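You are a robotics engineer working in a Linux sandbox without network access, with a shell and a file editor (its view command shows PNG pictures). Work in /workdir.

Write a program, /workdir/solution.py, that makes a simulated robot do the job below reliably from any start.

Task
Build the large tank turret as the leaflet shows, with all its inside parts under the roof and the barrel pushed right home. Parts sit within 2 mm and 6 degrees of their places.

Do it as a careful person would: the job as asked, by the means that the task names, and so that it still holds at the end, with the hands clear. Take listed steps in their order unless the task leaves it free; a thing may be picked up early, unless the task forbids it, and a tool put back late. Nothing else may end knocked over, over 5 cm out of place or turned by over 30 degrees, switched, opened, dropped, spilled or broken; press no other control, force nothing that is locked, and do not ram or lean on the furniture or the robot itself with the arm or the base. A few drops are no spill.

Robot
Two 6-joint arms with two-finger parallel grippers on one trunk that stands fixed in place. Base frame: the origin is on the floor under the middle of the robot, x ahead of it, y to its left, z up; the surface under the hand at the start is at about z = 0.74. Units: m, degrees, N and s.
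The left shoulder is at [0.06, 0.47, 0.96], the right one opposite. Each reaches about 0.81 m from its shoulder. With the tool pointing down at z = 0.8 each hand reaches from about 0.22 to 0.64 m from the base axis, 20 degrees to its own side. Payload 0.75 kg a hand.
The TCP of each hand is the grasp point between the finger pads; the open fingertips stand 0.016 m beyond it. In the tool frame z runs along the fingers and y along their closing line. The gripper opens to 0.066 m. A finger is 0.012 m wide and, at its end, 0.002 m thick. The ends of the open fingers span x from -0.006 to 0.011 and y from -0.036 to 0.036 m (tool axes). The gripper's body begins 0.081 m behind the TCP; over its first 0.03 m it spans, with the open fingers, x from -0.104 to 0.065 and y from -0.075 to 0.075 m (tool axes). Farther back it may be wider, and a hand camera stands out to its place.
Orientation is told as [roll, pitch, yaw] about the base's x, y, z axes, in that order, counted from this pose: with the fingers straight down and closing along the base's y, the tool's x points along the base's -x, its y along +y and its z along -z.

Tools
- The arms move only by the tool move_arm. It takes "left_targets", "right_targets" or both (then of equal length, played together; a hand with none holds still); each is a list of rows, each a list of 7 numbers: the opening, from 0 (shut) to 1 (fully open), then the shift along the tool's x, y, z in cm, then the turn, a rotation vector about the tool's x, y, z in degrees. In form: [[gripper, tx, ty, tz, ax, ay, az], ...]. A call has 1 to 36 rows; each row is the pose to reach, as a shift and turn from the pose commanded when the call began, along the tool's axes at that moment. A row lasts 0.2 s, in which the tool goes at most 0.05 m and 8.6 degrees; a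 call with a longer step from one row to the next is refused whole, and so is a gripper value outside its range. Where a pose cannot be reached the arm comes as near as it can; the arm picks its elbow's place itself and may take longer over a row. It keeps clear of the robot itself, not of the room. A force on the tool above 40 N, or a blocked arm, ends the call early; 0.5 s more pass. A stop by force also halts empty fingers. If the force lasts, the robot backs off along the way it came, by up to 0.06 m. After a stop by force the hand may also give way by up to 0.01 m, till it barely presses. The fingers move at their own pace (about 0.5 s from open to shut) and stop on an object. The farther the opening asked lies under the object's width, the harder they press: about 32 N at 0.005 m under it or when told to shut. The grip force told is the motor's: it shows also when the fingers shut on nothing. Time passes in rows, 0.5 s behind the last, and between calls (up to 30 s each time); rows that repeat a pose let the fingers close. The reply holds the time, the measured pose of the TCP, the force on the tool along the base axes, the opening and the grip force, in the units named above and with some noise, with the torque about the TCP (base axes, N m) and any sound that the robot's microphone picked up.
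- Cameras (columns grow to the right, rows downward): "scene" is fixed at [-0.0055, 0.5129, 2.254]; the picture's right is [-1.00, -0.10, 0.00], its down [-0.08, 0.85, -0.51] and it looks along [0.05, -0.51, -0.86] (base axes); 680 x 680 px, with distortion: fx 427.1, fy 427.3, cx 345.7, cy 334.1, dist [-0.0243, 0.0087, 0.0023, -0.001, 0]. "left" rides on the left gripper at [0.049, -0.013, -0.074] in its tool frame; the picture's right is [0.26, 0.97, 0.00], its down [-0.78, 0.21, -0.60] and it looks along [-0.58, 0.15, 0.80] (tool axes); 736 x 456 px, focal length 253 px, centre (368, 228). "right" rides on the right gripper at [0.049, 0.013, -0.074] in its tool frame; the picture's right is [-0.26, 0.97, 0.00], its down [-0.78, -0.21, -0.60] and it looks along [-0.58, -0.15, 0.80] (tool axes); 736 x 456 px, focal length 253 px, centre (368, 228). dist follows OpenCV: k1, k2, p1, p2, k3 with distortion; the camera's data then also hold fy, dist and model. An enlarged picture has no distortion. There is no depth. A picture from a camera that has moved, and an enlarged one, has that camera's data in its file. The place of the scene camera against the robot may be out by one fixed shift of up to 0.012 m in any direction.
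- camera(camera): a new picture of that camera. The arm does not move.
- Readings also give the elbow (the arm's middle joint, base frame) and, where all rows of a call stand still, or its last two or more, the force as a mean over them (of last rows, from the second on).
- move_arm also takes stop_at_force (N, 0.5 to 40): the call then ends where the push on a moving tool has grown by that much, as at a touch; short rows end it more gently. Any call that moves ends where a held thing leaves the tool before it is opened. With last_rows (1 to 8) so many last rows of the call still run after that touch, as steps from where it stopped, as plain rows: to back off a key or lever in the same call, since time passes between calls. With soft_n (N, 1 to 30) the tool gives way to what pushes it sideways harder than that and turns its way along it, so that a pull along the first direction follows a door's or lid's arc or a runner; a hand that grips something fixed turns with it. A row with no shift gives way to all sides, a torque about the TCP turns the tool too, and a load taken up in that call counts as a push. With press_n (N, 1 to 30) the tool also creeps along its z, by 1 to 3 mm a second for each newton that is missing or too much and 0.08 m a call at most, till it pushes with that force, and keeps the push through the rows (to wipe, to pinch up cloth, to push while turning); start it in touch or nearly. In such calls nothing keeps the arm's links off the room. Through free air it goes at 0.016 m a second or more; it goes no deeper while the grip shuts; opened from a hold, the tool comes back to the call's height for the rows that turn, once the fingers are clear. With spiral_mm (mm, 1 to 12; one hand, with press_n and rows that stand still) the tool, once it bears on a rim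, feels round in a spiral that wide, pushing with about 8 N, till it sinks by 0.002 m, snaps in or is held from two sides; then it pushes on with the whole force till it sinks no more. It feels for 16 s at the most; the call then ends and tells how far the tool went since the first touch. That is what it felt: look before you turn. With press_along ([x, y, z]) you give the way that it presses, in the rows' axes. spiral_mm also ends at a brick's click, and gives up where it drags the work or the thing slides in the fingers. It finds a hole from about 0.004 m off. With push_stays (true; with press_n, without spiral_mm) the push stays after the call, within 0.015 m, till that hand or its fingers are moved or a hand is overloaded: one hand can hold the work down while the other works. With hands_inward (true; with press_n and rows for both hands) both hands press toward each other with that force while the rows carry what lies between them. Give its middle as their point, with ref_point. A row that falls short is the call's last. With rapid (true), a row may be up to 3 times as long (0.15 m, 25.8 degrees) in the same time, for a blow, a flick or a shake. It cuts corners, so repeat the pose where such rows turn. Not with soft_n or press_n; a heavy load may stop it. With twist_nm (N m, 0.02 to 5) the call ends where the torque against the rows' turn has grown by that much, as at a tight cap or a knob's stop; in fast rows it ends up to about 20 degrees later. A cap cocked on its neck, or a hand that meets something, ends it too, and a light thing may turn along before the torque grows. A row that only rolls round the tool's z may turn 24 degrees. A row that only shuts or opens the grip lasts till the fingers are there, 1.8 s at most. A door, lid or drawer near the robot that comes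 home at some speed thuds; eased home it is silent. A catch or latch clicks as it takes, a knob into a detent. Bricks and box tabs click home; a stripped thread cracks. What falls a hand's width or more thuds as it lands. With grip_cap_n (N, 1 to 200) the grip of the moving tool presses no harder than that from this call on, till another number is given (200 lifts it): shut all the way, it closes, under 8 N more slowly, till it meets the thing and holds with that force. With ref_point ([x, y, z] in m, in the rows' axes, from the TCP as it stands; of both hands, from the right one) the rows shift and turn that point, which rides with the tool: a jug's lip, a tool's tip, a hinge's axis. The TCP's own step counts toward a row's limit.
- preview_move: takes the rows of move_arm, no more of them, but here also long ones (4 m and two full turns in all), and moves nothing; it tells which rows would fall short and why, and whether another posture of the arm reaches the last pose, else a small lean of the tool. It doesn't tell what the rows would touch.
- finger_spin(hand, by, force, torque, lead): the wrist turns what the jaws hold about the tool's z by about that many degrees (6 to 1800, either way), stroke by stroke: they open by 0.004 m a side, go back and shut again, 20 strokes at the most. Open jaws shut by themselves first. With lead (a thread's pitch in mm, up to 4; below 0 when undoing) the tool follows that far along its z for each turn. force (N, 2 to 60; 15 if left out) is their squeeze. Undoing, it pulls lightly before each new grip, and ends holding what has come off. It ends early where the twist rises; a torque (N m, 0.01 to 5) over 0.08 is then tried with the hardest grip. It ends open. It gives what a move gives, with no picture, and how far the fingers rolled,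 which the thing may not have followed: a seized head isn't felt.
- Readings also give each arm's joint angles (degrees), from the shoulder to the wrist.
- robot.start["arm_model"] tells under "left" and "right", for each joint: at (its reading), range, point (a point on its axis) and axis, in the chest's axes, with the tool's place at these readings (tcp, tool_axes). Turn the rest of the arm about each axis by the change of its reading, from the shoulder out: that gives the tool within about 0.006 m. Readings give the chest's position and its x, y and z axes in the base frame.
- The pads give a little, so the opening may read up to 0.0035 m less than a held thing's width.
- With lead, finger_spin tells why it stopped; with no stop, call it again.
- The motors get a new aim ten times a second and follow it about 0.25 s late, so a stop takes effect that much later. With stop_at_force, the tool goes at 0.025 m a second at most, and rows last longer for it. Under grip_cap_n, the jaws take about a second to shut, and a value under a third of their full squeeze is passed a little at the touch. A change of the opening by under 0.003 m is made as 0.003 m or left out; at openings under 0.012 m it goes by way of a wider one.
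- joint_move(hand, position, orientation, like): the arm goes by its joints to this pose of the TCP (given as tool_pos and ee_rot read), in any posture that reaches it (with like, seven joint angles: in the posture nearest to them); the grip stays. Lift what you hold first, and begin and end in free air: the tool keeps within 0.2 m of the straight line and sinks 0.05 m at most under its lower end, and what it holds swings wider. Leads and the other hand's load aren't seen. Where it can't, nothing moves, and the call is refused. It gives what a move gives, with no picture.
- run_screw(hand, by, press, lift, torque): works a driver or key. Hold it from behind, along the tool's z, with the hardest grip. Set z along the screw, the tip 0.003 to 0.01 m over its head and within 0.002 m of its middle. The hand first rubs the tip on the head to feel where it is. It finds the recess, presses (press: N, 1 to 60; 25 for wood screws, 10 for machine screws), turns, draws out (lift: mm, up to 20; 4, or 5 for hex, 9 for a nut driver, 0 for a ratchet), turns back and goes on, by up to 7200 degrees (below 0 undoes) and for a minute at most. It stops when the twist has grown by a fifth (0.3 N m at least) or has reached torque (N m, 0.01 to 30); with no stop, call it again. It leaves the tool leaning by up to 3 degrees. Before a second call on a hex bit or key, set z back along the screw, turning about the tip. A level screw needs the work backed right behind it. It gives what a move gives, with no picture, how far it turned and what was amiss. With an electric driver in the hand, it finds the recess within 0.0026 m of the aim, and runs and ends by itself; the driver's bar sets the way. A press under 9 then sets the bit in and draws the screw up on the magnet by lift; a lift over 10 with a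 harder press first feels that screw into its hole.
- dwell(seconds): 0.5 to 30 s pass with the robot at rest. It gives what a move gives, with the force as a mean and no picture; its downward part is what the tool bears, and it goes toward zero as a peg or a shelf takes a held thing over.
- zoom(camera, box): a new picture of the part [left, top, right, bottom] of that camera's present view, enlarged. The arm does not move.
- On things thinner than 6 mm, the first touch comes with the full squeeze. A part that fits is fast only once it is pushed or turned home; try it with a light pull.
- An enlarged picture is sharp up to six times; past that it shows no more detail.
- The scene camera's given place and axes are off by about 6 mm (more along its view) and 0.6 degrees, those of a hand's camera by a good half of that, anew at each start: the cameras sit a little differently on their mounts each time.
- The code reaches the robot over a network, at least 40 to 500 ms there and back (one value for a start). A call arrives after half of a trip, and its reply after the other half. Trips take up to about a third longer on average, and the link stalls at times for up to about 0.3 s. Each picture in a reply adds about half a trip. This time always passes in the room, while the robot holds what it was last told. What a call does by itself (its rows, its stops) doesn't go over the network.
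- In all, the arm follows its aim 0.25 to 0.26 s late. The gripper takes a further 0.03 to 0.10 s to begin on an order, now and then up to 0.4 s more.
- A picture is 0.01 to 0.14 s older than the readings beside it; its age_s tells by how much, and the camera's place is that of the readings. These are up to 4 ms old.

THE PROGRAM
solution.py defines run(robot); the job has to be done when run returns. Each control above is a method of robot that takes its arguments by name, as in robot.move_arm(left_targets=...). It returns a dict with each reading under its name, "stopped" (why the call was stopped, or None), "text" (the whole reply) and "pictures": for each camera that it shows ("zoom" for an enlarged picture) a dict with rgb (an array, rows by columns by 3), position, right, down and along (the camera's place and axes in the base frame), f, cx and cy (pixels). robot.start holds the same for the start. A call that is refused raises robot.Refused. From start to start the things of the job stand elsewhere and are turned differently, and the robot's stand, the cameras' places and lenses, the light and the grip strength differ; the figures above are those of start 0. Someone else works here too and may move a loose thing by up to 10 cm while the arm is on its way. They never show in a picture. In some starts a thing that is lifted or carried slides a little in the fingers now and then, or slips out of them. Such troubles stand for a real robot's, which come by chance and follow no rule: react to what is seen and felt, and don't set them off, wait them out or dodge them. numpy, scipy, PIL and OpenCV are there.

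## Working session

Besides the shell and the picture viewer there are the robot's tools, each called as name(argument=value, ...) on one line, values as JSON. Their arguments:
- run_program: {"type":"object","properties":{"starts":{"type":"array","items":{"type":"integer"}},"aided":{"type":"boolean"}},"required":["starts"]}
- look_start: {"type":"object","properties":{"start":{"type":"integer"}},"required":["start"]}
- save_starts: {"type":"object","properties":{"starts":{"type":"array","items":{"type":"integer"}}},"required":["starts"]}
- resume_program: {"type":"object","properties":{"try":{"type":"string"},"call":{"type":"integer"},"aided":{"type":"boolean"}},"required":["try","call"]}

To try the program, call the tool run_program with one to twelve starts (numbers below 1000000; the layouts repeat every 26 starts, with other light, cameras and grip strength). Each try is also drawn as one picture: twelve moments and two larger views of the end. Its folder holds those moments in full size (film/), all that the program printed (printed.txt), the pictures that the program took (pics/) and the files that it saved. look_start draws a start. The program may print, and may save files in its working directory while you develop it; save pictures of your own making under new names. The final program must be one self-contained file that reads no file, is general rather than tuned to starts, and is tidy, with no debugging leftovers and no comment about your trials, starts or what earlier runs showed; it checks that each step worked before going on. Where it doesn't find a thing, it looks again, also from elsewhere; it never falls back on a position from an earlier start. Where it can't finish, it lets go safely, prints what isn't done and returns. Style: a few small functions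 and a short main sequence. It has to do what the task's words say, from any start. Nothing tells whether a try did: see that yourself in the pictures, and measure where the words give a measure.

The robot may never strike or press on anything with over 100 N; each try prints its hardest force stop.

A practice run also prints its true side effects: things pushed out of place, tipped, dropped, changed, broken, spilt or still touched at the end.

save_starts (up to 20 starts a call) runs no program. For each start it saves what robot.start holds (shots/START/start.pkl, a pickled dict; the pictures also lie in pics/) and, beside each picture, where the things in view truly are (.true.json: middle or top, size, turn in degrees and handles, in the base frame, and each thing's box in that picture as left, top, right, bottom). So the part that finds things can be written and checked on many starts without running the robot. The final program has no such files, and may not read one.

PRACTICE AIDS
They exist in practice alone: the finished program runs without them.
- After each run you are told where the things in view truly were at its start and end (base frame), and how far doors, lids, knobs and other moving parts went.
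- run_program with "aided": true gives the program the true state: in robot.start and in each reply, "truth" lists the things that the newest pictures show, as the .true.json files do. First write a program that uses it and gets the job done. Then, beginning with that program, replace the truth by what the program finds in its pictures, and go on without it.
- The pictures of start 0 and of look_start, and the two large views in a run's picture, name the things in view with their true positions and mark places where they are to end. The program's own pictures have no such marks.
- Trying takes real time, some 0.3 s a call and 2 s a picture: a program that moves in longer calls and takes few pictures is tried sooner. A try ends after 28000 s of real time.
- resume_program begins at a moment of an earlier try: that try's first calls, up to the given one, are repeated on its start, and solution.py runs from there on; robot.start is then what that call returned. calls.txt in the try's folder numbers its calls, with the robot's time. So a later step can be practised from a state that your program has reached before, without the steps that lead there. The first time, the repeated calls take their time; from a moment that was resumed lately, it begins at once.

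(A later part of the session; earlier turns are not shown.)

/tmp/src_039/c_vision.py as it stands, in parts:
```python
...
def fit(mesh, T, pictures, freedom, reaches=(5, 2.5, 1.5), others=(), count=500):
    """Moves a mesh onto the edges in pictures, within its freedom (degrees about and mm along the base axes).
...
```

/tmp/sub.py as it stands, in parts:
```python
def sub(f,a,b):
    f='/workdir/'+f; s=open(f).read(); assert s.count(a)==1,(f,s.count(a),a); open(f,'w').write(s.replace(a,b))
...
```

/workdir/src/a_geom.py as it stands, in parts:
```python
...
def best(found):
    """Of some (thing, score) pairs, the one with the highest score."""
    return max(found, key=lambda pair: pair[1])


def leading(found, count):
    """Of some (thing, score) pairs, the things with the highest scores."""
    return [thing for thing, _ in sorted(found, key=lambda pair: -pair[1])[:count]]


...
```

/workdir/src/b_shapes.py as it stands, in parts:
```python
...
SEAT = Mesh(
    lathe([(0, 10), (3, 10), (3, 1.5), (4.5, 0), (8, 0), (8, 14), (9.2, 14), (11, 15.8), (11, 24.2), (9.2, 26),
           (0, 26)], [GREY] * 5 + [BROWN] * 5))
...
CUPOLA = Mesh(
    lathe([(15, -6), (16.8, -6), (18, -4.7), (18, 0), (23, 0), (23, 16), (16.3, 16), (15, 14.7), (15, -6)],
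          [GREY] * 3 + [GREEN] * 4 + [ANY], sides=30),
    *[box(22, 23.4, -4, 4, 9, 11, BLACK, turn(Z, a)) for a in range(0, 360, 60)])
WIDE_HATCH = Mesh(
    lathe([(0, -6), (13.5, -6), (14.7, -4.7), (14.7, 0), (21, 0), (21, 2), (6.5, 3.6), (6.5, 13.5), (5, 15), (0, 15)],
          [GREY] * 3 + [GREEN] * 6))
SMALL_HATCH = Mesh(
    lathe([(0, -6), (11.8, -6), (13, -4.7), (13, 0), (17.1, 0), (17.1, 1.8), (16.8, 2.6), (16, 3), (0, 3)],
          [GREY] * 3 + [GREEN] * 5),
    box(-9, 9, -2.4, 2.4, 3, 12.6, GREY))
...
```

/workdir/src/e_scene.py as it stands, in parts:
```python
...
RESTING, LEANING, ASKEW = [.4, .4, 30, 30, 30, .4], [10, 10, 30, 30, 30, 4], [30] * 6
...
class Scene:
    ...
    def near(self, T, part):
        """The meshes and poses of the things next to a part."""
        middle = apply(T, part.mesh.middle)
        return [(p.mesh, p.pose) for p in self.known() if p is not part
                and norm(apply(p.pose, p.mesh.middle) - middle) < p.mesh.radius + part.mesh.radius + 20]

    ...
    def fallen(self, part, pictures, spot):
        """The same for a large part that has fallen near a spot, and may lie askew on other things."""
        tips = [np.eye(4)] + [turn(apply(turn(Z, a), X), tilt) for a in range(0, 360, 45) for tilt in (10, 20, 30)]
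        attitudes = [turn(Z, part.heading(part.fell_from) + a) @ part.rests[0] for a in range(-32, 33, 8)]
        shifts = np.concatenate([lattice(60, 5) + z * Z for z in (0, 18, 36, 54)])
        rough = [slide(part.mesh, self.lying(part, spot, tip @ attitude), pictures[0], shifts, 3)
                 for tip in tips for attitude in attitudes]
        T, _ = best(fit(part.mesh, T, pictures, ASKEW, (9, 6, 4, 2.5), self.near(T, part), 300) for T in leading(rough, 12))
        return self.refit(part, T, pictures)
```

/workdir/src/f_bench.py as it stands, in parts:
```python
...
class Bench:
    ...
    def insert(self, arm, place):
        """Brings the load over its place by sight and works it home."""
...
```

```bash
cd /workdir && cat src/f_bench.py src/g_main.py
```

```text
# ---------------------------------------------------------------- the work

# Poses of the left hand (mirrored for the right) that show the table: x, y, z, heading, lean, roll.
# The first is also where a hand is parked.
SURVEY = [(260, 380, 970, 0, 0, 0), (400, 340, 970, 0, 12, 0), (480, 300, 970, -10, 26, 0), (460, 100, 970, 0, 25, 0),
          (290, 110, 970, -10, 0, 0), (400, 130, 900, -90, 5, -15), (400, 260, 900, 70, 0, 15)]
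VARIANTS = [(0, 0, 0), (-15, 45, 20), (-25, -30, -20)]  # shifts and turns of these poses, for looking again
SEARCH_ORDER = ['roof', 'shell', 'barrel', 'cupola', 'wide hatch', 'mantlet', 'small hatch', 'breech', 'seat', 'rack',
                'radio']
BACKING = hand(-92.5, 0, 26, 0, 20) @ shift(1.4, 0, -FINGERTIP)
SLANTS = (60, -10)  # headings, against the turret's, of slanting views from its side and from behind
OFFERS = [(0, 0), (0, 0), (1.5, 0), (-1.5, 0), (0, 1.5), (0, -1.5)]  # shifts at which a part is offered to its place
TWISTS = {SEAT: 4, CUPOLA: 4, SMALL_HATCH: 4, WIDE_HATCH: .7}  # to ease a part in; the wide hatch drags the cupola round
TRIES = 9


def survey_poses(arm):
    return [hand(*row) for row in np.multiply(SURVEY, [1, arm.sign, 1, arm.sign, 1, arm.sign])]


def backed(T, distance):
    """A tool pose drawn back upward, without sweeping the fingers sideways."""
    return shift(*distance * unit(Z - T[2, 1] * T[:3, 1])) @ T


class Bench:
    """Both arms at work in the scene."""

    def __init__(self, robot):
        self.arms, self.parts = [Arm(robot, side) for side in ('left', 'right')], kit()
        self.turret, self.reserved = self.parts[0], []
        self.scene = self.busy = self.last_grip = None
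        self.last_seen, self.rounds = np.eye(4), 0

    def fly(self, arm, T):
        """Takes a hand, and its load, over all that is known to stand on the way."""
        if self.scene is None:
            return arm.travel(T)
        chart, points = self.scene.chart(arm.load), hand_points(arm.opening)
        load = apply(arm.held, arm.load.points) if arm.load else points[:0]
        droop = np.r_[0 * points, np.outer(norm(load, axis=1), -.3 * Z)]  # a load may hang down from the fingers

        def lifts(way):
            swept = apply_each(way, np.r_[points, load]) + droop
            return np.maximum(chart.lift(swept, 14) + 15, self.scene.board[2, 3] + 45 - swept[..., 2].min(1))

        arm.travel(T, lifts)

    def park(self, arm):
        self.fly(arm, survey_poses(arm)[0])

    def use(self, arm):
        """Opens a hand for work, and parks the other one."""
        if self.busy not in (arm, None):
            self.park(self.busy)
        self.busy = arm
        arm.set_grip(FULL_OPEN)

    def survey(self):
        """Pictures of the whole table, taken from other places each time."""
        pictures, (ahead, aside, swing) = [], VARIANTS[self.rounds % len(VARIANTS)]
        self.rounds += 1
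        for arm in self.arms:
            self.use(arm)
            for T in survey_poses(arm):
                self.fly(arm, shift(ahead, aside * arm.sign) @ T @ turn(Z, swing * arm.sign))
                pictures.append(arm.look())
        return pictures

    def begin(self):
        """Finds the board, and by it the errors of the arms and cameras, and then the parts."""
        for arm in self.arms:
            arm.jump(survey_poses(arm)[0])
        pictures = self.survey()
        self.scene = self.scene or Scene(calibrate(self.arms, pictures), self.parts)
        self.search(pictures)

    def close_look(self, point, size):
        arm = min(self.arms, key=lambda a: norm(point - a.shoulder) - 30 * (a is self.busy))
        self.use(arm)
        self.fly(arm, arm.viewpoint(point, 220, [bearing(point - arm.shoulder)], range(0, 55, 5)))
        return arm.look(point, size)

    def slanting_look(self, point, heading):
        """A picture from the left hand of a point in the turret's frame."""
        left, point = self.arms[0], apply(self.turret.pose, point)
        headings = self.turret.heading(self.turret.pose) + heading + np.array([0, -15, 15, -30])
        left.set_grip(FULL_OPEN)
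        self.fly(left, left.viewpoint(point, 300, headings, (35, 30, 25)))
        return left.look(point, 110)

    def search_under(self, part, pictures):
        """Looks for a part under the place where it left the fingers."""
        spot = np.r_[apply(part.fell_from, part.mesh.middle)[:2], self.scene.table + 40]
        T, score = self.scene.fallen(part, [self.close_look(spot, part.mesh.radius + 60)] + pictures, spot)
        note('search', part=part.name, spot=spot, heading=0, best=part.name, T=T, score=score)
        if score > .28:
            part.pose = T

    def search(self, pictures):
        """Finds the parts whose place is not known: picks likely spots in the pictures and looks at each from near."""
        for part in sorted(self.scene.parts, key=lambda p: SEARCH_ORDER.index(p.name)):
            tried = []
            if part.pose is None and part.fell_from is not None and part.mesh.radius > LARGE:
                self.search_under(part, pictures)
            while part.pose is None and len(tried) < 4:
                spot, heading = self.scene.likeliest(part, pictures, tried)
                views = [self.close_look(spot, part.mesh.radius + 25)] + pictures
                rivals = {p.name: p for p in self.scene.lost() if abs(p.mesh.radius - part.mesh.radius) < 20
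                          and (GREEN in p.colours) == (GREEN in part.colours)}
                found = {p: self.scene.identify(p, views, spot, heading) for p in rivals.values()}
                winner = max(found, key=lambda p: found[p][1])
                note('search', part=part.name, spot=spot, heading=heading, best=winner.name, T=found[winner][0], score=found[winner][1])
                if found[winner][1] > max(.34 - .04 * self.rounds, .22):
                    winner.pose = found[winner][0]
                else:
                    tried.append(spot)

    def pick(self, arm, part, k):
        """Looks at a part from just above and takes it with grip k, unless it lies otherwise than was planned for."""
        grip, width, planned = part.grips[k], part.widths[k], part.pose
        self.use(arm)
        self.fly(arm, backed(planned @ grip, 48))
        middle = apply(planned, part.mesh.middle)
        picture = arm.look(middle, part.mesh.radius + 20)
        T, score = self.scene.refit(part, planned, [picture])
        if score < .3:
            T, score = best([(T, score), self.scene.identify(part, [picture], middle, part.heading(planned))])
        note('pick', part=part.name, was=part.pose, T=T, score=score, grip=grip)
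        part.pose = T if score > .22 else None
        if part.pose is None:
            raise Trouble(f'the {part.name} is no longer where it was')
        chart = self.scene.chart(part)
        barred = np.isinf(awkwardness(arm, part, T[None], chart)[0, k])
        if gap(planned, T, 20) > (5 if barred else 12):
            if barred:
                part.shun(k)
            return False
        openings = width + np.arange(16, SLACK - 1, -1)
        free = chart.lift(apply(T @ grip, hand_points(openings)), 2) < 0
        arm.set_grip(openings[np.argmax(free | (openings == openings[-1]))])
        for distance in (14, 0):
            arm.glide(backed(T @ grip, distance), 6, learn=distance > 0)
            arm.settle(backed(T @ grip, distance), 1)
        arm.set_grip(0)
        miss = inv(T @ grip) @ arm.tool
        note('gripped', opening=arm.opening, width=width, miss=miss)
        if not -4.5 < arm.opening - width < 3:
            raise Trouble(f'the fingers did not close on the {part.name}')
        arm.load, arm.held = part, inv(grip @ motion(np.r_[rotation_vector(miss) * Y, miss[:3, 3] * (X + Z)]))
        return True

    def sight(self, arm):
        """Takes a picture to see how the load sits in the hand."""
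        part, picture = arm.load, arm.look()
        others = self.scene.near(picture.tool @ arm.held, part)
        (T, score), (slid, better) = (fit(part.mesh, picture.tool @ arm.held, [picture], freedom, reaches, others)
                                      for freedom, reaches in ((HELD, (2.5, 1.5, 1)), (SLID, (7, 4, 2, 1))))
        if better > 1.2 * score:
            T, score = slid, better
        if part.mesh is CUPOLA:
            T = turned_to_slots(T, picture)
        note('sight', part=part.name, was=picture.tool @ arm.held, T=T, score=score, opening=arm.opening)
        if score < .1:
            raise Trouble(f'the {part.name} has slipped')
        arm.held = part.unspun(inv(picture.tool) @ T, arm.held)
        return picture

    def watch(self, picture, mesh, others=()):
        """Follows the turret, which stands loose on the board; returns whether the picture shows it."""
        def fitted(P):
            return fit(mesh, P, [picture], STANDING, (5, 2.5, 1.2), others, 1200)

        turret = self.turret
        start = self.scene.grounded(turret, turret.laid_flat(turret.pose))
        T, score = fitted(start)
        if score < .35:
            moved, _ = best(slide(mesh, start @ turn(Z, a), picture, lattice(24, 2), 1.5, others, 600)
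                            for a in range(-12, 13, 2))
            T, score = best([(T, score), fitted(moved)])
        note('watch', was=turret.pose, T=T, score=score)
        if score > .25:
            turret.pose = self.last_seen = T
        return score > .25

    def need_turret(self, picture, others=()):
        if not self.watch(picture, self.turret.mesh, others):
            self.turret.pose = None
            raise Trouble('the turret is no longer where it was')
        return True

    def sight_both(self, arm):
        """Sees how the load sits in the hand and where the turret stands, unless the roof hides it."""
        picture = self.sight(arm)
        if arm.load.mesh is not ROOF:
            self.need_turret(picture, [(arm.load.mesh, picture.tool @ arm.held)])

    def sight_barrel(self, arm):
        """Sees with the other hand, from two sides, how the barrel stands to the turret."""
        turret, hand_mesh, pictures = self.turret, fingers(arm.opening), []
        for heading in SLANTS:
            picture = self.slanting_look(.8 * BORE[:3, 3], heading)
            self.need_turret(picture, [(BARREL, arm.tool @ arm.held), (hand_mesh, arm.tool)])
            pictures.append(picture.relative_to(turret.pose))
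        tool = inv(turret.pose) @ arm.tool
        others = [(turret.mesh, np.eye(4)), (hand_mesh, tool)]
        T, score = best(fit(BARREL, tool @ turn(Y, a) @ arm.held, pictures, SLID, (7, 4, 2, 1.2), others)
                        for a in (0, -8, 8))
        note('sight', part='barrel', was=arm.tool @ arm.held, T=turret.pose @ T, score=score, opening=arm.opening)
        if score < .2:
            raise Trouble('the barrel has slipped')
        arm.held = arm.load.unspun(inv(tool) @ T, arm.held)

    def release(self, arm):
        arm.load.pose, arm.load.fell_from, arm.load = arm.tool @ arm.held, None, None
        arm.set_grip(arm.opening + SLACK + 2.5)
        arm.glide(backed(arm.tool, 12), 3, learn=False)
        arm.glide(backed(arm.tool, 40))

    def put_down(self, arm, T, look=True):
        self.fly(arm, shift(z=12) @ T @ inv(arm.held))
        if look:
            self.sight(arm)
        arm.glide(shift(z=4) @ T @ inv(arm.held), 4)
        arm.settle(shift(z=4) @ T @ inv(arm.held), 1)
        arm.work_in(T @ inv(arm.held))
        self.release(arm)

    def fetch(self, part, goals, fitters):
        """Moves a part by stopovers till a hand holds it in a grip that suits a goal; returns that arm and goal."""
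        for _ in range(10):
            move = plan(self.scene, self.arms, part, goals, fitters, self.reserved)
            if not move:
                part.pose, part.leeway = None, part.leeway + 1
                raise Trouble(f'there seems to be no way to take the {part.name}')
            arm, k, T, final = move
            self.last_grip = part, k
            if self.pick(arm, part, k):
                if not self.in_bore(arm):
                    arm.glide(shift(z=20) @ arm.tool, learn=False)
                    self.sight(arm)
                if final:
                    return arm, T
                self.put_down(arm, T)
        raise Trouble(f'the {part.name} does not come to lie well')

    def aim(self, arm, place, back):
        """The tool's pose with its load that far short of a place in the turret."""
        return self.turret.pose @ place @ shift(z=back) @ inv(arm.held)

    def insert(self, arm, place):
        """Brings the load over its place by sight and works it home."""
        part = arm.load
        high = max(part.sink + 12, 60 - place[2, 3])
        twist = TWISTS.get(part.mesh, min(2, 70 / part.mesh.radius))
        self.fly(arm, self.aim(arm, place, high))
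        self.sight_both(arm)
        arm.settle(self.aim(arm, place, high), 1)
        for offset in OFFERS:
            offered = place @ shift(*offset)
            arm.glide(self.aim(arm, offered, part.sink + 3), 5)
            self.sight_both(arm)
            arm.settle(self.aim(arm, offered, part.sink + 2), .6, arm.held[:3, 3])
            short = arm.work_in(self.aim(arm, offered, 0), twist)
            note('insert', part=part.name, short=short)
            if short < 2.2:
                return self.release(arm)
        raise Trouble(f'the {part.name} does not go in')

    def back_up(self, arm):
        """Sets the fingertips of a hand against the turret's rear wall."""
        arm.set_grip(22)
        self.fly(arm, self.turret.pose @ shift(-8, 0, 45) @ BACKING)
        arm.glide(self.turret.pose @ shift(-6) @ BACKING, 6)
        arm.glide(self.turret.pose @ BACKING, 2)
        arm.settle(self.turret.pose @ BACKING, 1)

    def depth(self, arm, place):
        """How far the load still stands out of its place."""
        return (inv(self.turret.pose @ place) @ arm.tool @ arm.held)[2, 3]

    def shove(self, arm, other, place):
        """Pushes the barrel till it goes no deeper and the other hand gives way; returns how far it stays short."""
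        rest, way = other.tool, -self.turret.pose[:3, 0]
        short, given = self.depth(arm, place), 0
        for back in np.arange(min(short, arm.load.sink) - 4, -28, -4):
            T = shift(z=-1.5 * (back < 5)) @ self.aim(arm, place, back)  # a little low, to keep the mantlet down
            arm.glide(T, 2, learn=False)
            if self.depth(arm, place) + given - back > 3:
                arm.wiggle(T, .7)
            other.read(arm.reply)
            given = (other.tool - rest)[:3, 3] @ way
            was, short = short, self.depth(arm, place) + given
            note('shove', back=back, given=given, short=short, off=(arm.tool - T)[:3, 3])
            if short - back > 13 and was - short < .6:
                break
        self.turret.pose = shift(*given * way) @ self.turret.pose
        arm.glide(arm.tool, learn=False)
        return short

    def push_home(self, arm, place):
        """Slides the barrel into the mantlet, against the left hand."""
        left, sink = self.arms[0], arm.load.sink
        if not self.in_bore(arm):
            self.fly(arm, self.aim(arm, place, sink + 15))
        for offset in OFFERS:
            offered = place @ shift(*offset)
            self.sight_barrel(arm)
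            if not self.in_bore(arm):
                arm.glide(self.aim(arm, offered, sink + 6), 3)
                self.sight_barrel(arm)
            self.back_up(left)
            for back in () if self.in_bore(arm) else (sink + 3, sink, sink - 3):
                arm.settle(self.aim(arm, offered, back), .7, apply(arm.held, -sink * Z), self.turret.pose[:3, 0])
            short = self.shove(arm, left, offered)
            left.glide(self.turret.pose @ shift(-8) @ BACKING, 3, learn=False)
            self.park(left)
            if short < 3:
                return self.release(arm)
            if not self.in_bore(arm):
                arm.glide(self.aim(arm, place, sink + 15), 3, learn=False)
        raise Trouble('the barrel does not go in')

    def in_bore(self, arm):
        """Whether a hand holds the barrel with its spigot in the mantlet."""
        return arm.load.mesh is BARREL and gap(arm.tool @ arm.held, self.last_seen @ BORE @ shift(z=5), 0) < 15

    def views_of(self, arm, part, place):
        """Pictures of a part in its place, one after the other; the large parts are seen better from a slant."""
        if part.mesh.radius > LARGE:
            self.use(self.arms[0])
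            for heading in (60, 45):
                yield self.slanting_look(.8 * place[:3, 3], heading)
        else:
            arm.set_grip(FULL_OPEN)
            yield arm.look()
            yield self.close_look(apply(self.turret.pose, place[:3, 3] / 2), 110)

    def seating(self, mesh, place, picture):
        """The pose and score of a mesh that should be in its place in the turret, and whether it sits there."""
        turret = self.turret
        base, _ = fit(turret.mesh, turret.pose, [picture], STANDING, (4, 2, 1.2), [(mesh, turret.pose @ place)], 1200)
        home, others = base @ place, [(turret.mesh, base)]
        T, score = fit(mesh, home, [picture], SEATED, (4, 2, 1.2), others)
        proud, better = fit(mesh, home @ shift(z=6), [picture], PROUD, (6, 4, 2, 1.2), others)
        if better > 1.15 * score:
            T, score = proud, better
        off, limit = inv(home) @ T, 4 if mesh is BARREL_ROOT else 2.2  # the barrel droops in its bore
        note('check', part=[p.name for p in self.scene.parts[1:]][0], was=home, T=T, score=score, drift=picture.drift(mesh, home, T))
        near = off[2, 3] < 3.5 and abs(rotation_vector(off)[2]) < 5 and picture.drift(mesh, home, T) < limit
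        return T, score, score > .2 and near

    def check(self, arm, part, place):
        """Looks whether a part sits in its place, if need be twice, and then counts it to the turret."""
        mesh, T, score = BARREL_ROOT if part.mesh is BARREL else part.mesh, None, 0
        whole = self.turret.mesh.joined(mesh, place)
        for picture in self.views_of(arm, part, place):
            if self.watch(picture, whole):
                T, score, sits = self.seating(mesh, place, picture)
                if sits:
                    self.turret.mesh = whole
                    return self.scene.parts.remove(part)
        T, score = best([(T, score), self.scene.refit(part, part.pose, [picture])])
        part.pose = T if score > .24 else None
        raise Trouble(f'the {part.name} is not in its place')

    def build_in(self, part):
        """Fetches a part, fits it and looks whether it sits."""
        self.find_lost()
        if part.mesh is ROOF:  # it hides the turret, which therefore is looked at beforehand
            if self.scene.on_turret(part, part.pose):
                self.put_down(*self.fetch(part, None, self.arms))
            self.need_turret(self.close_look(self.turret.pose[:3, 3], 110))
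        goals = self.turret.pose @ part.places
        arm, T = self.fetch(part, goals, self.arms[1:] if part.mesh is BARREL else self.arms[:1])
        place = inv(self.turret.pose) @ T
        (self.push_home if part.mesh is BARREL else self.insert)(arm, place)
        self.check(arm, part, place)

    def set_up_shell(self):
        """Takes the shell out of its cradle, to where the hands reach into it."""
        self.find_lost()
        site = choose_site(self.scene, self.arms)
        self.reserved = [(SITE, site)]
        for part in in_the_way(self.scene, self.arms, site):
            self.put_down(*self.fetch(part, None, self.arms))
        self.put_down(*self.fetch(self.turret, site[None], self.arms))

    def let_go(self):
        """Puts back what a hand still holds, and parks both arms."""
        for arm in self.arms:
            if arm.load:
                arm.set_grip(0)
                if arm.opening < 2:
                    arm.load.pose, arm.load.fell_from, arm.load = None, arm.tool @ arm.held, None
                elif self.in_bore(arm):
                    self.release(arm)
            if arm.grip == 0 and not arm.load:
                arm.set_grip(arm.opening + SLACK)
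            self.park(arm)
            arm.jump(survey_poses(arm)[0])
            if arm.load:
                self.put_down(arm, arm.load.pose, look=False)
                self.park(arm)
        self.busy = None

    def find_lost(self):
        """Searches again for the parts whose place is not known."""
        if self.scene.lost():
            self.search(self.survey())
        if self.scene.lost():
            raise Trouble('not found: ' + ', '.join(part.name for part in self.scene.lost()))

    def persist(self, step, *parts):
        """Does a step; after trouble, lets go and tries again, by and by with other grips."""
        for attempt in range(TRIES):
            try:
                if attempt:
                    self.let_go()
                return step(*parts)
            except Trouble as trouble:
                print(trouble)
                note('trouble', text=str(trouble))
                if attempt and self.last_grip:
                    self.last_grip[0].shun(self.last_grip[1])
        raise Trouble('giving up')


def run(robot):
    bench = Bench(robot)
    to_do = bench.parts[1:]
    with contextlib.suppress(Trouble):
        bench.persist(bench.begin)
        bench.persist(bench.set_up_shell)
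        while to_do:
            bench.persist(bench.build_in, to_do[0])
            to_do.pop(0)
    with contextlib.suppress(Trouble):
        bench.persist(bench.let_go)
    print('not built in: ' + ', '.join(part.name for part in to_do) if to_do else 'the turret is built')
```

```bash
cd /workdir && python3 - <<'E'
import sys; sys.path.insert(0,'/tmp')
from sub import sub
sub('src/e_scene.py', """        T, _ = best(fit(part.mesh, T, pictures, ASKEW, (9, 6, 4, 2.5), self.near(T, part), 300) for T in leading(rough, 12))
""", """        T, _ = best(fit(part.mesh, T, pictures, ASKEW, (9, 6, 4, 2.5), self.near(T, part), 300)
                    for T in leading(rough, 12))
""")
sub('src/f_bench.py', """TWISTS = {SEAT: 4, CUPOLA: 4, SMALL_HATCH: 4, WIDE_HATCH: .7}  # to ease a part in; the wide hatch drags the cupola round
""", """TWISTS = {SEAT: 4, CUPOLA: 4, SMALL_HATCH: 4, WIDE_HATCH: .7}  # to ease a part in; the wide hatch drags the cupola
""")
E
grep -n '.\{121,\}' src/*.py | grep -v "note("; dev/mk.sh src/*.py dev/logger.py dev/x_build.py; cat dev/x_build.py dev/logger.py; cat dev/ev.sh
```

```text
1639 solution.py


def run(robot):
    bench = restore(robot) if 'restore' in globals() else Bench(Spy(robot))
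    try:
        if not bench.scene:
            bench.persist(bench.begin)
            checkpoint(bench, 'shell')
        if not bench.reserved:
            bench.persist(bench.set_up_shell)
        for part in bench.scene.parts[1:]:
            note('part', part=part.name, call=bench.arms[0].robot.calls); checkpoint(bench, part.name)
            bench.persist(bench.build_in, part)
        bench.let_go()
    except Trouble as trouble:
        print(trouble)
        bench.let_go()
    finally:
        save(bench, robot)
    print([p.name for p in bench.scene.parts[1:]], round(time.process_time()))


import pickle, time
np.set_printoptions(legacy='1.25', suppress=True, precision=1, linewidth=200)
LOG = []


def note(what, **k):
    LOG.append((what, copy.deepcopy(k)))


class Spy:
    "passes calls on, and keeps pictures, readings and truth"
    def __init__(s, robot): s.robot, s.start, s.Refused, s.calls = robot, robot.start, robot.Refused, 0
    def __getattr__(s, name):
        def call(**k):
            r = getattr(s.robot, name)(**k); s.calls += 1
            if name in ('move_arm', 'joint_move'):
                extra = [l for l in r['text'].split('\n') if not l.startswith(('time_s', 'left_', 'right_', 'chest'))]
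                if extra or r['stopped']: note('said', call=s.calls, text=extra, stopped=r['stopped'])
            if 'truth' in r and r.get('pictures'): LOG.append(('truth', r['truth']))
            return r
        return call


_init = Picture.__init__
def _logged(self, arm, data):
    _init(self, arm, data); self.index = sum(e[0] == 'picture' for e in LOG)
    d = dict(data); d['rgb'] = cv2.imencode('.png', data['rgb'])[1]
    LOG.append(('picture', dict(side=arm.side, data=d, reply={k: v for k, v in arm.reply.items() if k not in ('pictures', 'truth', 'arm_model')}, call=getattr(arm.robot, 'calls', 0))))
Picture.__init__ = _logged


def save(bench, robot):
    cal = bench.scene and (bench.scene.board, [(a.offsets, a.mount, a.balance, None) for a in bench.arms])
    pickle.dump(dict(start=robot.start, log=LOG, cal=cal), open('log.pkl', 'wb'))


def checkpoint(bench, name):
    arms = [{k: v for k, v in vars(a).items() if k not in ('robot', 'reply', 'load')} for a in bench.arms]
    note('state', name=name, call=bench.arms[0].robot.calls, arms=arms, board=bench.scene.board, busy=bench.arms.index(bench.busy) if bench.busy else 0,
         poses=[p.pose for p in bench.parts], loose=[p in bench.scene.parts for p in bench.parts], site=bench.reserved[0][1] if bench.reserved else None)


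_follow = Arm.follow
def _logged_follow(self, path, learn=True):
    before, sag, play = self.joints, self.sag.copy(), self.play.copy()
    _follow(self, path, learn)
    note('follow', side=self.side, before=before, aim=np.array(path[-1]), after=self.joints, sag=sag, play=play, n=len(path), learn=learn)
Arm.follow = _logged_follow


_send = Arm.send
def _logged_send(self, rows):
    _send(self, rows)
    note('sent', side=self.side, command=self.inverse(self.command) + self.offsets, joints=self.joints, sag=self.sag * self.strain(self.joints), opening=self.opening,
         wrench=self.reply[self.side + '_wrist_force'] + self.reply[self.side + '_ft_torque'], time=self.reply['time_s'])
Arm.send = _logged_send
#!/bin/bash
# the unusual events of some runs, leaving out the usual ones
python3 events.py "$@" | sed -E 's/ sight#[0-9]+\[[0-9.]+mm [0-7]deg s0\.[3-9][0-9]\]//g; s/ sight#[0-9]+\[[01]\.[0-9]mm [0-9]+deg s0\.[3-9][0-9]\]//g; s/ check#[0-9]+\[[12]\.[0-9]mm 0deg s0\.[4-9][0-9]\]//; s/ watch#[0-9]+\[[34]mm s0\.[3-9][0-9]\]//g' | grep -v "^  [a-z ]*@[0-9]*:\( P\)*w* I-\?[01]\.[0-9] *$" | grep -v -E "barrel@[0-9]+:( P)+( -?[0-9]+/-?[0-9]+){7,11}$" | cut -c1-520
```

run_program(starts=[77,82,83,84,85,86,87,88,89,90,91,92], aided=true)

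```text
start 77: the program ran to its end; ended at 1656 s after 693 calls; force stops 0; side effects: none; picture: runs/040_start77/film.png
truly, at the start (base frame, m): model breech middle [0.278, 0.308, 0.766], turned 11.0 degrees; model radio middle [0.293, 0.094, 0.761], turned 4.0 degrees; stowage rack middle [0.506, -0.158, 0.763], turned -122.0 degrees; round turret seat middle [0.262, 0.228, 0.75], turned -89.0 degrees; round turret seat middle [0.364, 0.087, 0.761], turned 51.0 degrees; turret roof middle [0.47, 0.397, 0.76], turned -114.0 degrees; turret cupola middle [0.401, -0.32, 0.759], turned 123.0 degrees; wide cupola hatch middle [0.366, -0.209, 0.758], turned -179.0 degrees; small roof hatch middle [0.277, -0.301, 0.754], turned 116.0 degrees; turret mantlet middle [0.412, -0.122, 0.763], turned -176.0 degrees; model barrel middle [0.323, -0.113, 0.764], turned -90.0 degrees; turret project board middle [0.435, 0.05, 0.752], turned -90.0 degrees; large turret shell middle [0.49, 0.099, 0.773], turned -90.0 degrees
truly, at the end (base frame, m): turret roof middle [0.372, 0.22, 0.804], turned -90.0 degrees; turret cupola middle [0.399, 0.222, 0.81], turned -149.0 degrees; wide cupola hatch middle [0.398, 0.223, 0.825], turned 84.0 degrees; small roof hatch middle [0.345, 0.214, 0.808], turned 90.0 degrees; turret mantlet middle [0.373, 0.11, 0.775], turned -90.0 degrees; model barrel middle [0.372, 0.001, 0.768], turned -90.0 degrees; large turret shell middle [0.372, 0.215, 0.773], turned -90.0 degrees; duster middle [0.531, -0.612, 0.756], its own corners [[0.473, -0.676, 0.741], [0.433, -0.604, 0.743], [0.617, -0.594, 0.741], [0.597, -0.681, 0.741]], 27% lying open; turret project board middle [0.435, 0.05, 0.752], turned -90.0 degrees
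the left arm was stopped: stopped in row 7 (left hand): the held thing left the tool; the commanded pose is now the measured one
[] 126

start 82: the program ran to its end; ended at 1434 s after 633 calls; force stops 0; side effects: none; picture: runs/040_start82/film.png
truly, at the start (base frame, m): model breech middle [0.326, 0.286, 0.766], turned 61.0 degrees; stowage rack middle [0.504, -0.178, 0.763], turned 132.0 degrees; round turret seat middle [0.388, 0.101, 0.761], turned -139.0 degrees; turret roof middle [0.461, 0.241, 0.76], turned -88.0 degrees; turret cupola middle [0.49, -0.363, 0.759], turned 14.0 degrees; wide cupola hatch middle [0.368, -0.483, 0.75], turned -1.0 degrees; turret mantlet middle [0.369, -0.219, 0.763], turned 0.0 degrees; model barrel middle [0.323, -0.213, 0.764], turned -90.0 degrees; large turret shell middle [0.49, -0.001, 0.773], turned -90.0 degrees; turret project board middle [0.435, -0.05, 0.752], turned -90.0 degrees; turret leaflet middle [0.759, 0.071, 0.873], turned -101.0 degrees; duster middle [0.531, -0.712, 0.756], its own corners [[0.473, -0.776, 0.741], [0.433, -0.704, 0.743], [0.617, -0.694, 0.741], [0.597, -0.781, 0.741]], 27% lying open
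truly, at the end (base frame, m): turret roof middle [0.346, 0.144, 0.804], turned -90.0 degrees; turret cupola middle [0.373, 0.146, 0.81], turned -32.0 degrees; wide cupola hatch middle [0.372, 0.146, 0.825], turned 76.0 degrees; small roof hatch middle [0.318, 0.138, 0.808], turned 89.0 degrees; turret mantlet middle [0.346, 0.034, 0.775], turned -90.0 degrees; model barrel middle [0.345, -0.075, 0.768], turned -91.0 degrees; large turret shell middle [0.346, 0.14, 0.773], turned -90.0 degrees; turret project board middle [0.435, -0.05, 0.752], turned -90.0 degrees
[] 124

start 83: the program ran to its end; ended at 1643 s after 716 calls; force stops 0; side effects: none; picture: runs/040_start83/film.png
truly, at the start (base frame, m): model breech middle [0.352, 0.376, 0.766], turned -109.0 degrees; model radio middle [0.445, 0.271, 0.761], turned 24.0 degrees; stowage rack middle [0.304, 0.187, 0.753], turned 8.0 degrees; round turret seat middle [0.426, 0.5, 0.756], turned 106.0 degrees; round turret seat middle [0.387, 0.098, 0.761], turned 105.0 degrees; turret roof middle [0.553, 0.423, 0.76], turned -118.0 degrees; turret cupola middle [0.51, -0.317, 0.759], turned 172.0 degrees; wide cupola hatch middle [0.527, -0.213, 0.758], turned -158.0 degrees; small roof hatch middle [0.325, -0.229, 0.754], turned 31.0 degrees; turret mantlet middle [0.556, -0.051, 0.763], turned 121.0 degrees; model barrel middle [0.403, -0.143, 0.754], turned -171.0 degrees; large turret shell middle [0.54, 0.099, 0.773], turned -90.0 degrees; turret project board middle [0.485, 0.05, 0.752], turned -90.0 degrees
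truly, at the end (base frame, m): turret roof middle [0.428, 0.221, 0.804], turned -109.0 degrees; turret cupola middle [0.454, 0.214, 0.81], turned -169.0 degrees; wide cupola hatch middle [0.454, 0.214, 0.825], turned -100.0 degrees; small roof hatch middle [0.4, 0.225, 0.808], turned -109.0 degrees; turret mantlet middle [0.392, 0.117, 0.775], turned -109.0 degrees; model barrel middle [0.356, 0.014, 0.768], turned -109.0 degrees; large turret shell middle [0.427, 0.217, 0.773], turned -109.0 degrees; duster middle [0.581, -0.612, 0.756], its own corners [[0.523, -0.676, 0.741], [0.483, -0.604, 0.743], [0.668, -0.593, 0.741], [0.647, -0.681, 0.741]], 27% lying open
[] 126

start 84: the program ran to its end; ended at 1336 s after 627 calls; force stops 0; side effects: none; picture: runs/040_start84/film.png
truly, at the start (base frame, m): model breech middle [0.463, 0.39, 0.766], turned -153.0 degrees; model radio middle [0.436, 0.443, 0.761], turned 178.0 degrees; stowage rack middle [0.67, 0.255, 0.763], turned -68.0 degrees; round turret seat middle [0.369, 0.036, 0.75], turned -74.0 degrees; turret roof middle [0.625, 0.406, 0.76], turned 67.0 degrees; turret cupola middle [0.562, -0.205, 0.759], turned 86.0 degrees; wide cupola hatch middle [0.546, -0.343, 0.758], turned -151.0 degrees; small roof hatch middle [0.448, -0.32, 0.757], turned 149.0 degrees; turret mantlet middle [0.495, -0.042, 0.763], turned -25.0 degrees; model barrel middle [0.423, -0.113, 0.764], turned -90.0 degrees; turret project board middle [0.535, 0.05, 0.752], turned -90.0 degrees; large turret shell middle [0.59, 0.099, 0.773], turned -90.0 degrees
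truly, at the end (base frame, m): turret roof middle [0.453, 0.21, 0.804], turned -120.0 degrees; turret cupola middle [0.477, 0.198, 0.81], turned 58.0 degrees; wide cupola hatch middle [0.477, 0.198, 0.825], turned 171.0 degrees; small roof hatch middle [0.426, 0.219, 0.808], turned 60.0 degrees; turret mantlet middle [0.398, 0.115, 0.775], turned -120.0 degrees; model barrel middle [0.343, 0.021, 0.769], turned -120.0 degrees; large turret shell middle [0.451, 0.206, 0.773], turned -120.0 degrees
the small hatch is no longer where it was
[] 114

start 85: the program ran to its end; ended at 1338 s after 619 calls; force stops 0; side effects: none; picture: runs/040_start85/film.png
truly, at the start (base frame, m): model breech middle [0.356, 0.299, 0.766], turned 45.0 degrees; model radio middle [0.578, 0.187, 0.761], turned -127.0 degrees; stowage rack middle [0.336, 0.006, 0.763], turned 148.0 degrees; round turret seat middle [0.437, -0.051, 0.761], turned 55.0 degrees; round turret seat middle [0.342, -0.169, 0.761], turned -90.0 degrees; turret roof middle [0.611, 0.361, 0.758], turned 104.0 degrees; turret cupola middle [0.519, -0.26, 0.759], turned 17.0 degrees; wide cupola hatch middle [0.524, -0.358, 0.758], turned 169.0 degrees; small roof hatch middle [0.564, -0.199, 0.757], turned -90.0 degrees; turret mantlet middle [0.544, -0.107, 0.763], turned 152.0 degrees; model barrel middle [0.373, -0.163, 0.764], turned -90.0 degrees; turret project board middle [0.485, 0.0, 0.752], turned -90.0 degrees; large turret shell middle [0.54, 0.049, 0.773], turned -90.0 degrees
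truly, at the end (base frame, m): turret roof middle [0.41, 0.213, 0.804], turned -111.0 degrees; turret cupola middle [0.436, 0.206, 0.81], turned -51.0 degrees; wide cupola hatch middle [0.435, 0.206, 0.825], turned -104.0 degrees; small roof hatch middle [0.382, 0.217, 0.808], turned 70.0 degrees; turret mantlet middle [0.371, 0.11, 0.775], turned -111.0 degrees; model barrel middle [0.332, 0.008, 0.768], turned -111.0 degrees; large turret shell middle [0.408, 0.209, 0.773], turned -111.0 degrees
[] 120

start 86: the program ran to its end; ended at 1155 s after 513 calls; force stops 0; side effects: cast rack broken; picture: runs/040_start86/film.png
truly, at the start (base frame, m): model breech middle [0.42, 0.387, 0.766], turned 140.0 degrees; model radio middle [0.627, 0.181, 0.761], turned -68.0 degrees; stowage rack middle [0.573, -0.143, 0.763], turned -50.0 degrees; round turret seat middle [0.485, -0.161, 0.761], turned 150.0 degrees; round turret seat middle [0.438, 0.185, 0.761], turned -100.0 degrees; turret roof middle [0.563, 0.328, 0.76], turned -173.0 degrees; turret cupola middle [0.508, -0.265, 0.759], turned 101.0 degrees; wide cupola hatch middle [0.491, -0.398, 0.758], turned 167.0 degrees; small roof hatch middle [0.427, -0.054, 0.757], turned -42.0 degrees; turret mantlet middle [0.388, 0.002, 0.763], turned 1.0 degrees; model barrel middle [0.342, -0.089, 0.754], turned 90.0 degrees; turret project board middle [0.485, 0.0, 0.752], turned -90.0 degrees; large turret shell middle [0.54, 0.049, 0.773], turned -90.0 degrees
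truly, at the end (base frame, m): model breech middle [0.42, 0.387, 0.766], turned 140.0 degrees; model radio middle [0.627, 0.181, 0.761], turned -68.0 degrees; stowage rack middle [-8.599, 6.002, -59.985], turned 70.0 degrees; round turret seat middle [0.455, 0.299, 0.761], turned -105.0 degrees; turret roof middle [0.563, 0.328, 0.76], turned -173.0 degrees; turret cupola middle [0.508, -0.265, 0.759], turned 101.0 degrees; wide cupola hatch middle [0.491, -0.398, 0.758], turned 167.0 degrees; turret mantlet middle [0.388, 0.002, 0.763], turned 1.0 degrees; model barrel middle [0.342, -0.088, 0.754], turned 90.0 degrees; large turret shell middle [0.385, 0.183, 0.773], turned -109.0 degrees
the left arm was stopped: stopped in row 11 (left hand): the held thing left the tool; the commanded pose is now the measured one
not found: rack
not found: rack
not found: rack
not found: rack
not found: rack
not found: rack
not found: rack
not found: rack
giving up
['rack', 'radio', 'seat', 'seat', 'breech', 'mantlet', 'roof', 'small hatch', 'cupola', 'wide hatch', 'barrel'] 194

start 87: the program ran to its end; ended at 1395 s after 636 calls; force stops 0; side effects: none; picture: runs/040_start87/film.png
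truly, at the start (base frame, m): model breech middle [0.371, 0.294, 0.766], turned 75.0 degrees; model radio middle [0.375, 0.375, 0.761], turned 5.0 degrees; stowage rack middle [0.317, -0.106, 0.76], turned 101.0 degrees; round turret seat middle [0.436, 0.062, 0.761], turned 61.0 degrees; round turret seat middle [0.41, -0.028, 0.761], turned 85.0 degrees; turret roof middle [0.52, 0.327, 0.76], turned -70.0 degrees; turret cupola middle [0.477, -0.234, 0.759], turned 7.0 degrees; wide cupola hatch middle [0.477, -0.437, 0.75], turned 130.0 degrees; small roof hatch middle [0.419, -0.148, 0.758], turned -99.0 degrees; turret mantlet middle [0.514, -0.173, 0.763], turned -161.0 degrees; model barrel middle [0.373, -0.163, 0.764], turned -90.0 degrees; large turret shell middle [0.54, 0.049, 0.773], turned -90.0 degrees; turret project board middle [0.485, 0.0, 0.752], turned -90.0 degrees
truly, at the end (base frame, m): turret roof middle [0.399, 0.21, 0.804], turned -111.0 degrees; turret cupola middle [0.425, 0.201, 0.81], turned -51.0 degrees; wide cupola hatch middle [0.424, 0.201, 0.825], turned 70.0 degrees; small roof hatch middle [0.371, 0.214, 0.808], turned 70.0 degrees; turret mantlet middle [0.359, 0.107, 0.775], turned -111.0 degrees; model barrel middle [0.319, 0.005, 0.769], turned -111.0 degrees; large turret shell middle [0.397, 0.205, 0.773], turned -111.0 degrees
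the seat is no longer where it was
[] 124

start 88: the program ran to its end; ended at 1576 s after 653 calls; force stops 0; side effects: none; picture: runs/040_start88/film.png
truly, at the start (base frame, m): model breech middle [0.55, 0.25, 0.766], turned -17.0 degrees; model radio middle [0.383, 0.256, 0.761], turned 171.0 degrees; stowage rack middle [0.382, -0.132, 0.763], turned 47.0 degrees; round turret seat middle [0.358, 0.422, 0.761], turned -107.0 degrees; round turret seat middle [0.263, 0.337, 0.75], turned -96.0 degrees; turret roof middle [0.534, 0.398, 0.76], turned -105.0 degrees; turret cupola middle [0.424, -0.209, 0.759], turned 96.0 degrees; wide cupola hatch middle [0.407, -0.328, 0.758], turned -8.0 degrees; small roof hatch middle [0.276, -0.274, 0.754], turned -155.0 degrees; turret mantlet middle [0.339, -0.278, 0.763], turned 142.0 degrees; model barrel middle [0.323, -0.113, 0.764], turned -90.0 degrees; turret project board middle [0.435, 0.05, 0.752], turned -90.0 degrees; large turret shell middle [0.49, 0.099, 0.773], turned -90.0 degrees; turret leaflet middle [0.738, 0.062, 0.873], turned -96.0 degrees
truly, at the end (base frame, m): turret roof middle [0.345, 0.207, 0.804], turned -99.0 degrees; turret cupola middle [0.372, 0.205, 0.81], turned -159.0 degrees; wide cupola hatch middle [0.372, 0.205, 0.825], turned -114.0 degrees; small roof hatch middle [0.317, 0.206, 0.808], turned 82.0 degrees; turret mantlet middle [0.328, 0.098, 0.775], turned -99.0 degrees; model barrel middle [0.311, -0.01, 0.769], turned -99.0 degrees; large turret shell middle [0.344, 0.202, 0.773], turned -99.0 degrees; duster middle [0.531, -0.612, 0.756], its own corners [[0.473, -0.676, 0.741], [0.433, -0.604, 0.743], [0.618, -0.593, 0.741], [0.597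, -0.681, 0.741]], 27% lying open; turret project board middle [0.435, 0.051, 0.752], turned -90.0 degrees
the radio is no longer where it was
[] 127

start 89: the program ran to its end; ended at 1452 s after 697 calls; force stops 0; side effects: none; picture: runs/040_start89/film.png
truly, at the start (base frame, m): model breech middle [0.383, 0.25, 0.766], turned 140.0 degrees; model radio middle [0.461, 0.227, 0.761], turned -40.0 degrees; stowage rack middle [0.453, 0.149, 0.763], turned 8.0 degrees; round turret seat middle [0.429, 0.541, 0.761], turned -110.0 degrees; round turret seat middle [0.467, -0.003, 0.761], turned -64.0 degrees; turret roof middle [0.572, 0.49, 0.76], turned 62.0 degrees; turret cupola middle [0.475, -0.264, 0.755], turned -70.0 degrees; wide cupola hatch middle [0.585, -0.184, 0.758], turned 68.0 degrees; small roof hatch middle [0.373, -0.256, 0.75], turned -106.0 degrees; turret mantlet middle [0.362, 0.009, 0.755], turned 171.0 degrees; model barrel middle [0.423, -0.013, 0.764], turned -90.0 degrees; turret project board middle [0.535, 0.15, 0.752], turned -90.0 degrees; large turret shell middle [0.59, 0.199, 0.773], turned -90.0 degrees
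truly, at the end (base frame, m): turret roof middle [0.44, 0.223, 0.804], turned -108.0 degrees; turret cupola middle [0.466, 0.217, 0.81], turned -170.0 degrees; wide cupola hatch middle [0.465, 0.217, 0.825], turned 167.0 degrees; small roof hatch middle [0.412, 0.226, 0.808], turned 72.0 degrees; turret mantlet middle [0.406, 0.119, 0.775], turned -108.0 degrees; model barrel middle [0.371, 0.015, 0.769], turned -109.0 degrees; large turret shell middle [0.439, 0.218, 0.773], turned -108.0 degrees; turret project board middle [0.535, 0.151, 0.752], turned -90.0 degrees; duster middle [0.631, -0.512, 0.756], its own corners [[0.573, -0.576, 0.741], [0.533, -0.504, 0.743], [0.717, -0.494, 0.741], [0.697, -0.581, 0.741]], 27% lying open
the cupola is no longer where it was
[] 141

start 90: the program ran to its end; ended at 1342 s after 640 calls; force stops 0; side effects: none; picture: runs/040_start90/film.png
truly, at the start (base frame, m): model breech middle [0.394, 0.375, 0.766], turned 104.0 degrees; model radio middle [0.421, 0.059, 0.761], turned -41.0 degrees; stowage rack middle [0.643, 0.201, 0.763], turned -162.0 degrees; round turret seat middle [0.405, 0.204, 0.761], turned -166.0 degrees; round turret seat middle [0.401, 0.112, 0.761], turned -18.0 degrees; turret roof middle [0.605, 0.378, 0.76], turned -109.0 degrees; turret cupola middle [0.559, -0.364, 0.759], turned 157.0 degrees; wide cupola hatch middle [0.598, -0.25, 0.758], turned 51.0 degrees; small roof hatch middle [0.378, -0.27, 0.755], turned -86.0 degrees; turret mantlet middle [0.607, -0.107, 0.763], turned 60.0 degrees; model barrel middle [0.423, -0.163, 0.764], turned -90.0 degrees; turret project board middle [0.535, 0.0, 0.752], turned -90.0 degrees; large turret shell middle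 [0.59, 0.049, 0.773], turned -90.0 degrees
truly, at the end (base frame, m): turret roof middle [0.454, 0.219, 0.804], turned -118.0 degrees; turret cupola middle [0.479, 0.208, 0.81], turned 62.0 degrees; wide cupola hatch middle [0.479, 0.208, 0.825], turned 47.0 degrees; small roof hatch middle [0.427, 0.226, 0.808], turned -118.0 degrees; turret mantlet middle [0.403, 0.122, 0.775], turned -118.0 degrees; model barrel middle [0.351, 0.025, 0.769], turned -118.0 degrees; large turret shell middle [0.452, 0.215, 0.773], turned -118.0 degrees
[] 114

start 91: the program ran to its end; ended at 1336 s after 619 calls; force stops 0; side effects: none; picture: runs/040_start91/film.png
truly, at the start (base frame, m): model breech middle [0.293, 0.345, 0.766], turned 118.0 degrees; model radio middle [0.408, 0.318, 0.761], turned 87.0 degrees; stowage rack middle [0.369, -0.05, 0.763], turned 29.0 degrees; round turret seat middle [0.327, 0.156, 0.761], turned -25.0 degrees; round turret seat middle [0.294, 0.041, 0.761], turned -113.0 degrees; turret roof middle [0.465, 0.211, 0.76], turned -4.0 degrees; turret cupola middle [0.4, -0.427, 0.759], turned 91.0 degrees; wide cupola hatch middle [0.456, -0.274, 0.758], turned 169.0 degrees; small roof hatch middle [0.523, -0.194, 0.757], turned 159.0 degrees; turret mantlet middle [0.279, -0.187, 0.759], turned 16.0 degrees; model barrel middle [0.323, -0.213, 0.764], turned -90.0 degrees; large turret shell middle [0.49, -0.001, 0.773], turned -90.0 degrees; turret project board middle [0.435, -0.05, 0.752], turned -90.0 degrees; turret leaflet middle [0.698, -0.03, 0.873], turned -90.0 degrees; duster middle [0.531, -0.712, 0.756], its own corners [[0.473, -0.776, 0.741], [0.433, -0.704, 0.743], [0.617, -0.694,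 0.741], [0.597, -0.781, 0.741]], 27% lying open
truly, at the end (base frame, m): turret roof middle [0.359, 0.208, 0.804], turned -102.0 degrees; turret cupola middle [0.385, 0.204, 0.81], turned -45.0 degrees; wide cupola hatch middle [0.385, 0.204, 0.825], turned 116.0 degrees; small roof hatch middle [0.331, 0.207, 0.808], turned -101.0 degrees; turret mantlet middle [0.338, 0.1, 0.775], turned -101.0 degrees; model barrel middle [0.316, -0.007, 0.769], turned -102.0 degrees; large turret shell middle [0.358, 0.203, 0.773], turned -101.0 degrees; turret project board middle [0.435, -0.05, 0.752], turned -90.0 degrees
[] 128

start 92: the program ran to its end; ended at 1409 s after 576 calls; force stops 0; side effects: none; picture: runs/040_start92/film.png
truly, at the start (base frame, m): model breech middle [0.44, 0.36, 0.766], turned 130.0 degrees; model radio middle [0.532, 0.207, 0.761], turned -149.0 degrees; stowage rack middle [0.432, 0.216, 0.763], turned 52.0 degrees; round turret seat middle [0.348, 0.378, 0.761], turned 48.0 degrees; round turret seat middle [0.434, -0.1, 0.761], turned -55.0 degrees; turret roof middle [0.575, 0.334, 0.76], turned -4.0 degrees; turret cupola middle [0.492, -0.224, 0.759], turned 28.0 degrees; wide cupola hatch middle [0.489, -0.336, 0.758], turned -73.0 degrees; small roof hatch middle [0.362, -0.285, 0.757], turned 140.0 degrees; turret mantlet middle [0.532, -0.111, 0.763], turned 177.0 degrees; model barrel middle [0.351, -0.108, 0.754], turned -65.0 degrees; turret project board middle [0.485, 0.0, 0.752], turned -90.0 degrees; large turret shell middle [0.54, 0.049, 0.773], turned -90.0 degrees
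truly, at the end (base frame, m): turret roof middle [0.399, 0.211, 0.804], turned -110.0 degrees; turret cupola middle [0.425, 0.204, 0.81], turned -50.0 degrees; wide cupola hatch middle [0.425, 0.204, 0.825], turned -128.0 degrees; small roof hatch middle [0.371, 0.215, 0.808], turned -110.0 degrees; turret mantlet middle [0.361, 0.108, 0.775], turned -110.0 degrees; model barrel middle [0.323, 0.006, 0.769], turned -110.0 degrees; large turret shell middle [0.397, 0.207, 0.773], turned -110.0 degrees
[] 112
```

```bash
cd /workdir/dev && ./ev.sh ../runs/040_start86; cat ../runs/040_start86/printed.txt | head -20; sed -n 1,400p ../runs/040_start86/calls.txt | cut -c1-160 | sed -n 95,175p
```

```text
040_start86: site3 P(seat) P(shell)
  rack@106: P P sight#37[2.1mm 9deg s0.46] !!#38 the left arm was stopped: stopped in row 11 (left hand): the held thing lef!! search#53(rack>rack 0.11) search#54(rack>rack 0.11) search#55(rack>rack 0.11) search#56(rack>rack 0.13) !!#56 not found: rack!! search#71(rack>rack 0.10) search#72(rack>rack 0.08) search#73(rack>rack 0.13) search#74(rack>rack 0.12) !!#74 not found: rack!! search#89(rack>rack 0.13) search#90(rack>rack 0.14) search#91(rack>rack 0.06) search#92(rack>rack 0.17) !!#92 not found: rack!! search#10
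the left arm was stopped: stopped in row 11 (left hand): the held thing left the tool; the commanded pose is now the measured one
not found: rack
not found: rack
not found: rack
not found: rack
not found: rack
not found: rack
not found: rack
not found: rack
giving up
['rack', 'radio', 'seat', 'seat', 'breech', 'mantlet', 'roof', 'small hatch', 'cupola', 'wide hatch', 'barrel'] 194
95 264.7 s move_arm
96 269.4 s move_arm
97 272.5 s move_arm
98 272.6 s camera
99 274.9 s move_arm
100 276.7 s move_arm
101 278.3 s move_arm
102 280.0 s move_arm
103 281.6 s move_arm
104 282.9 s move_arm
105 285.1 s move_arm
106 287.1 s move_arm
107 294.1 s move_arm
108 300.0 s move_arm
109 300.1 s zoom
110 301.6 s move_arm
111 303.9 s move_arm
112 305.9 s move_arm
113 307.9 s move_arm
114 309.9 s move_arm
115 311.7 s move_arm
116 313.5 s move_arm
117 315.3 s move_arm
118 316.7 s move_arm
119 318.3 s move_arm
120 318.3 s camera
121 320.7 s move_arm
122 323.5 s move_arm
123 325.7 s move_arm
124 325.7 s camera
125 327.4 s move_arm
126 329.0 s move_arm
127 330.6 s move_arm
128 332.2 s move_arm
129 333.6 s move_arm
130 335.7 s move_arm
131 337.7 s move_arm
132 346.2 s move_arm
133 347.6 s move_arm
134 354.1 s move_arm
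135 354.2 s zoom
136 356.9 s move_arm
137 358.7 s move_arm
138 360.5 s move_arm
139 361.9 s move_arm
140 363.6 s move_arm
141 363.7 s camera
142 366.2 s move_arm
143 373.0 s move_arm
144 374.6 s move_arm
145 374.7 s camera
146 382.6 s move_arm
147 384.8 s move_arm
148 386.6 s move_arm
149 388.4 s move_arm
150 390.1 s move_arm
151 391.9 s move_arm
152 395.1 s move_arm
153 395.2 s camera
154 397.1 s move_arm
155 398.7 s move_arm
156 400.5 s move_arm
157 402.0 s move_arm
158 403.6 s move_arm
159 405.4 s move_arm
160 407.0 s move_arm
161 408.6 s move_arm
162 411.1 s move_arm
163 412.5 s move_arm
164 413.9 s move_arm
165 415.6 s move_arm
166 420.6 s move_arm
167 421.4 s joint_move
168 422.9 s move_arm
169 423.7 s joint_move
170 425.1 s move_arm
171 427.4 s move_arm
172 427.4 s camera
173 430.4 s move_arm
174 430.5 s camera
175 432.4 s move_arm
```

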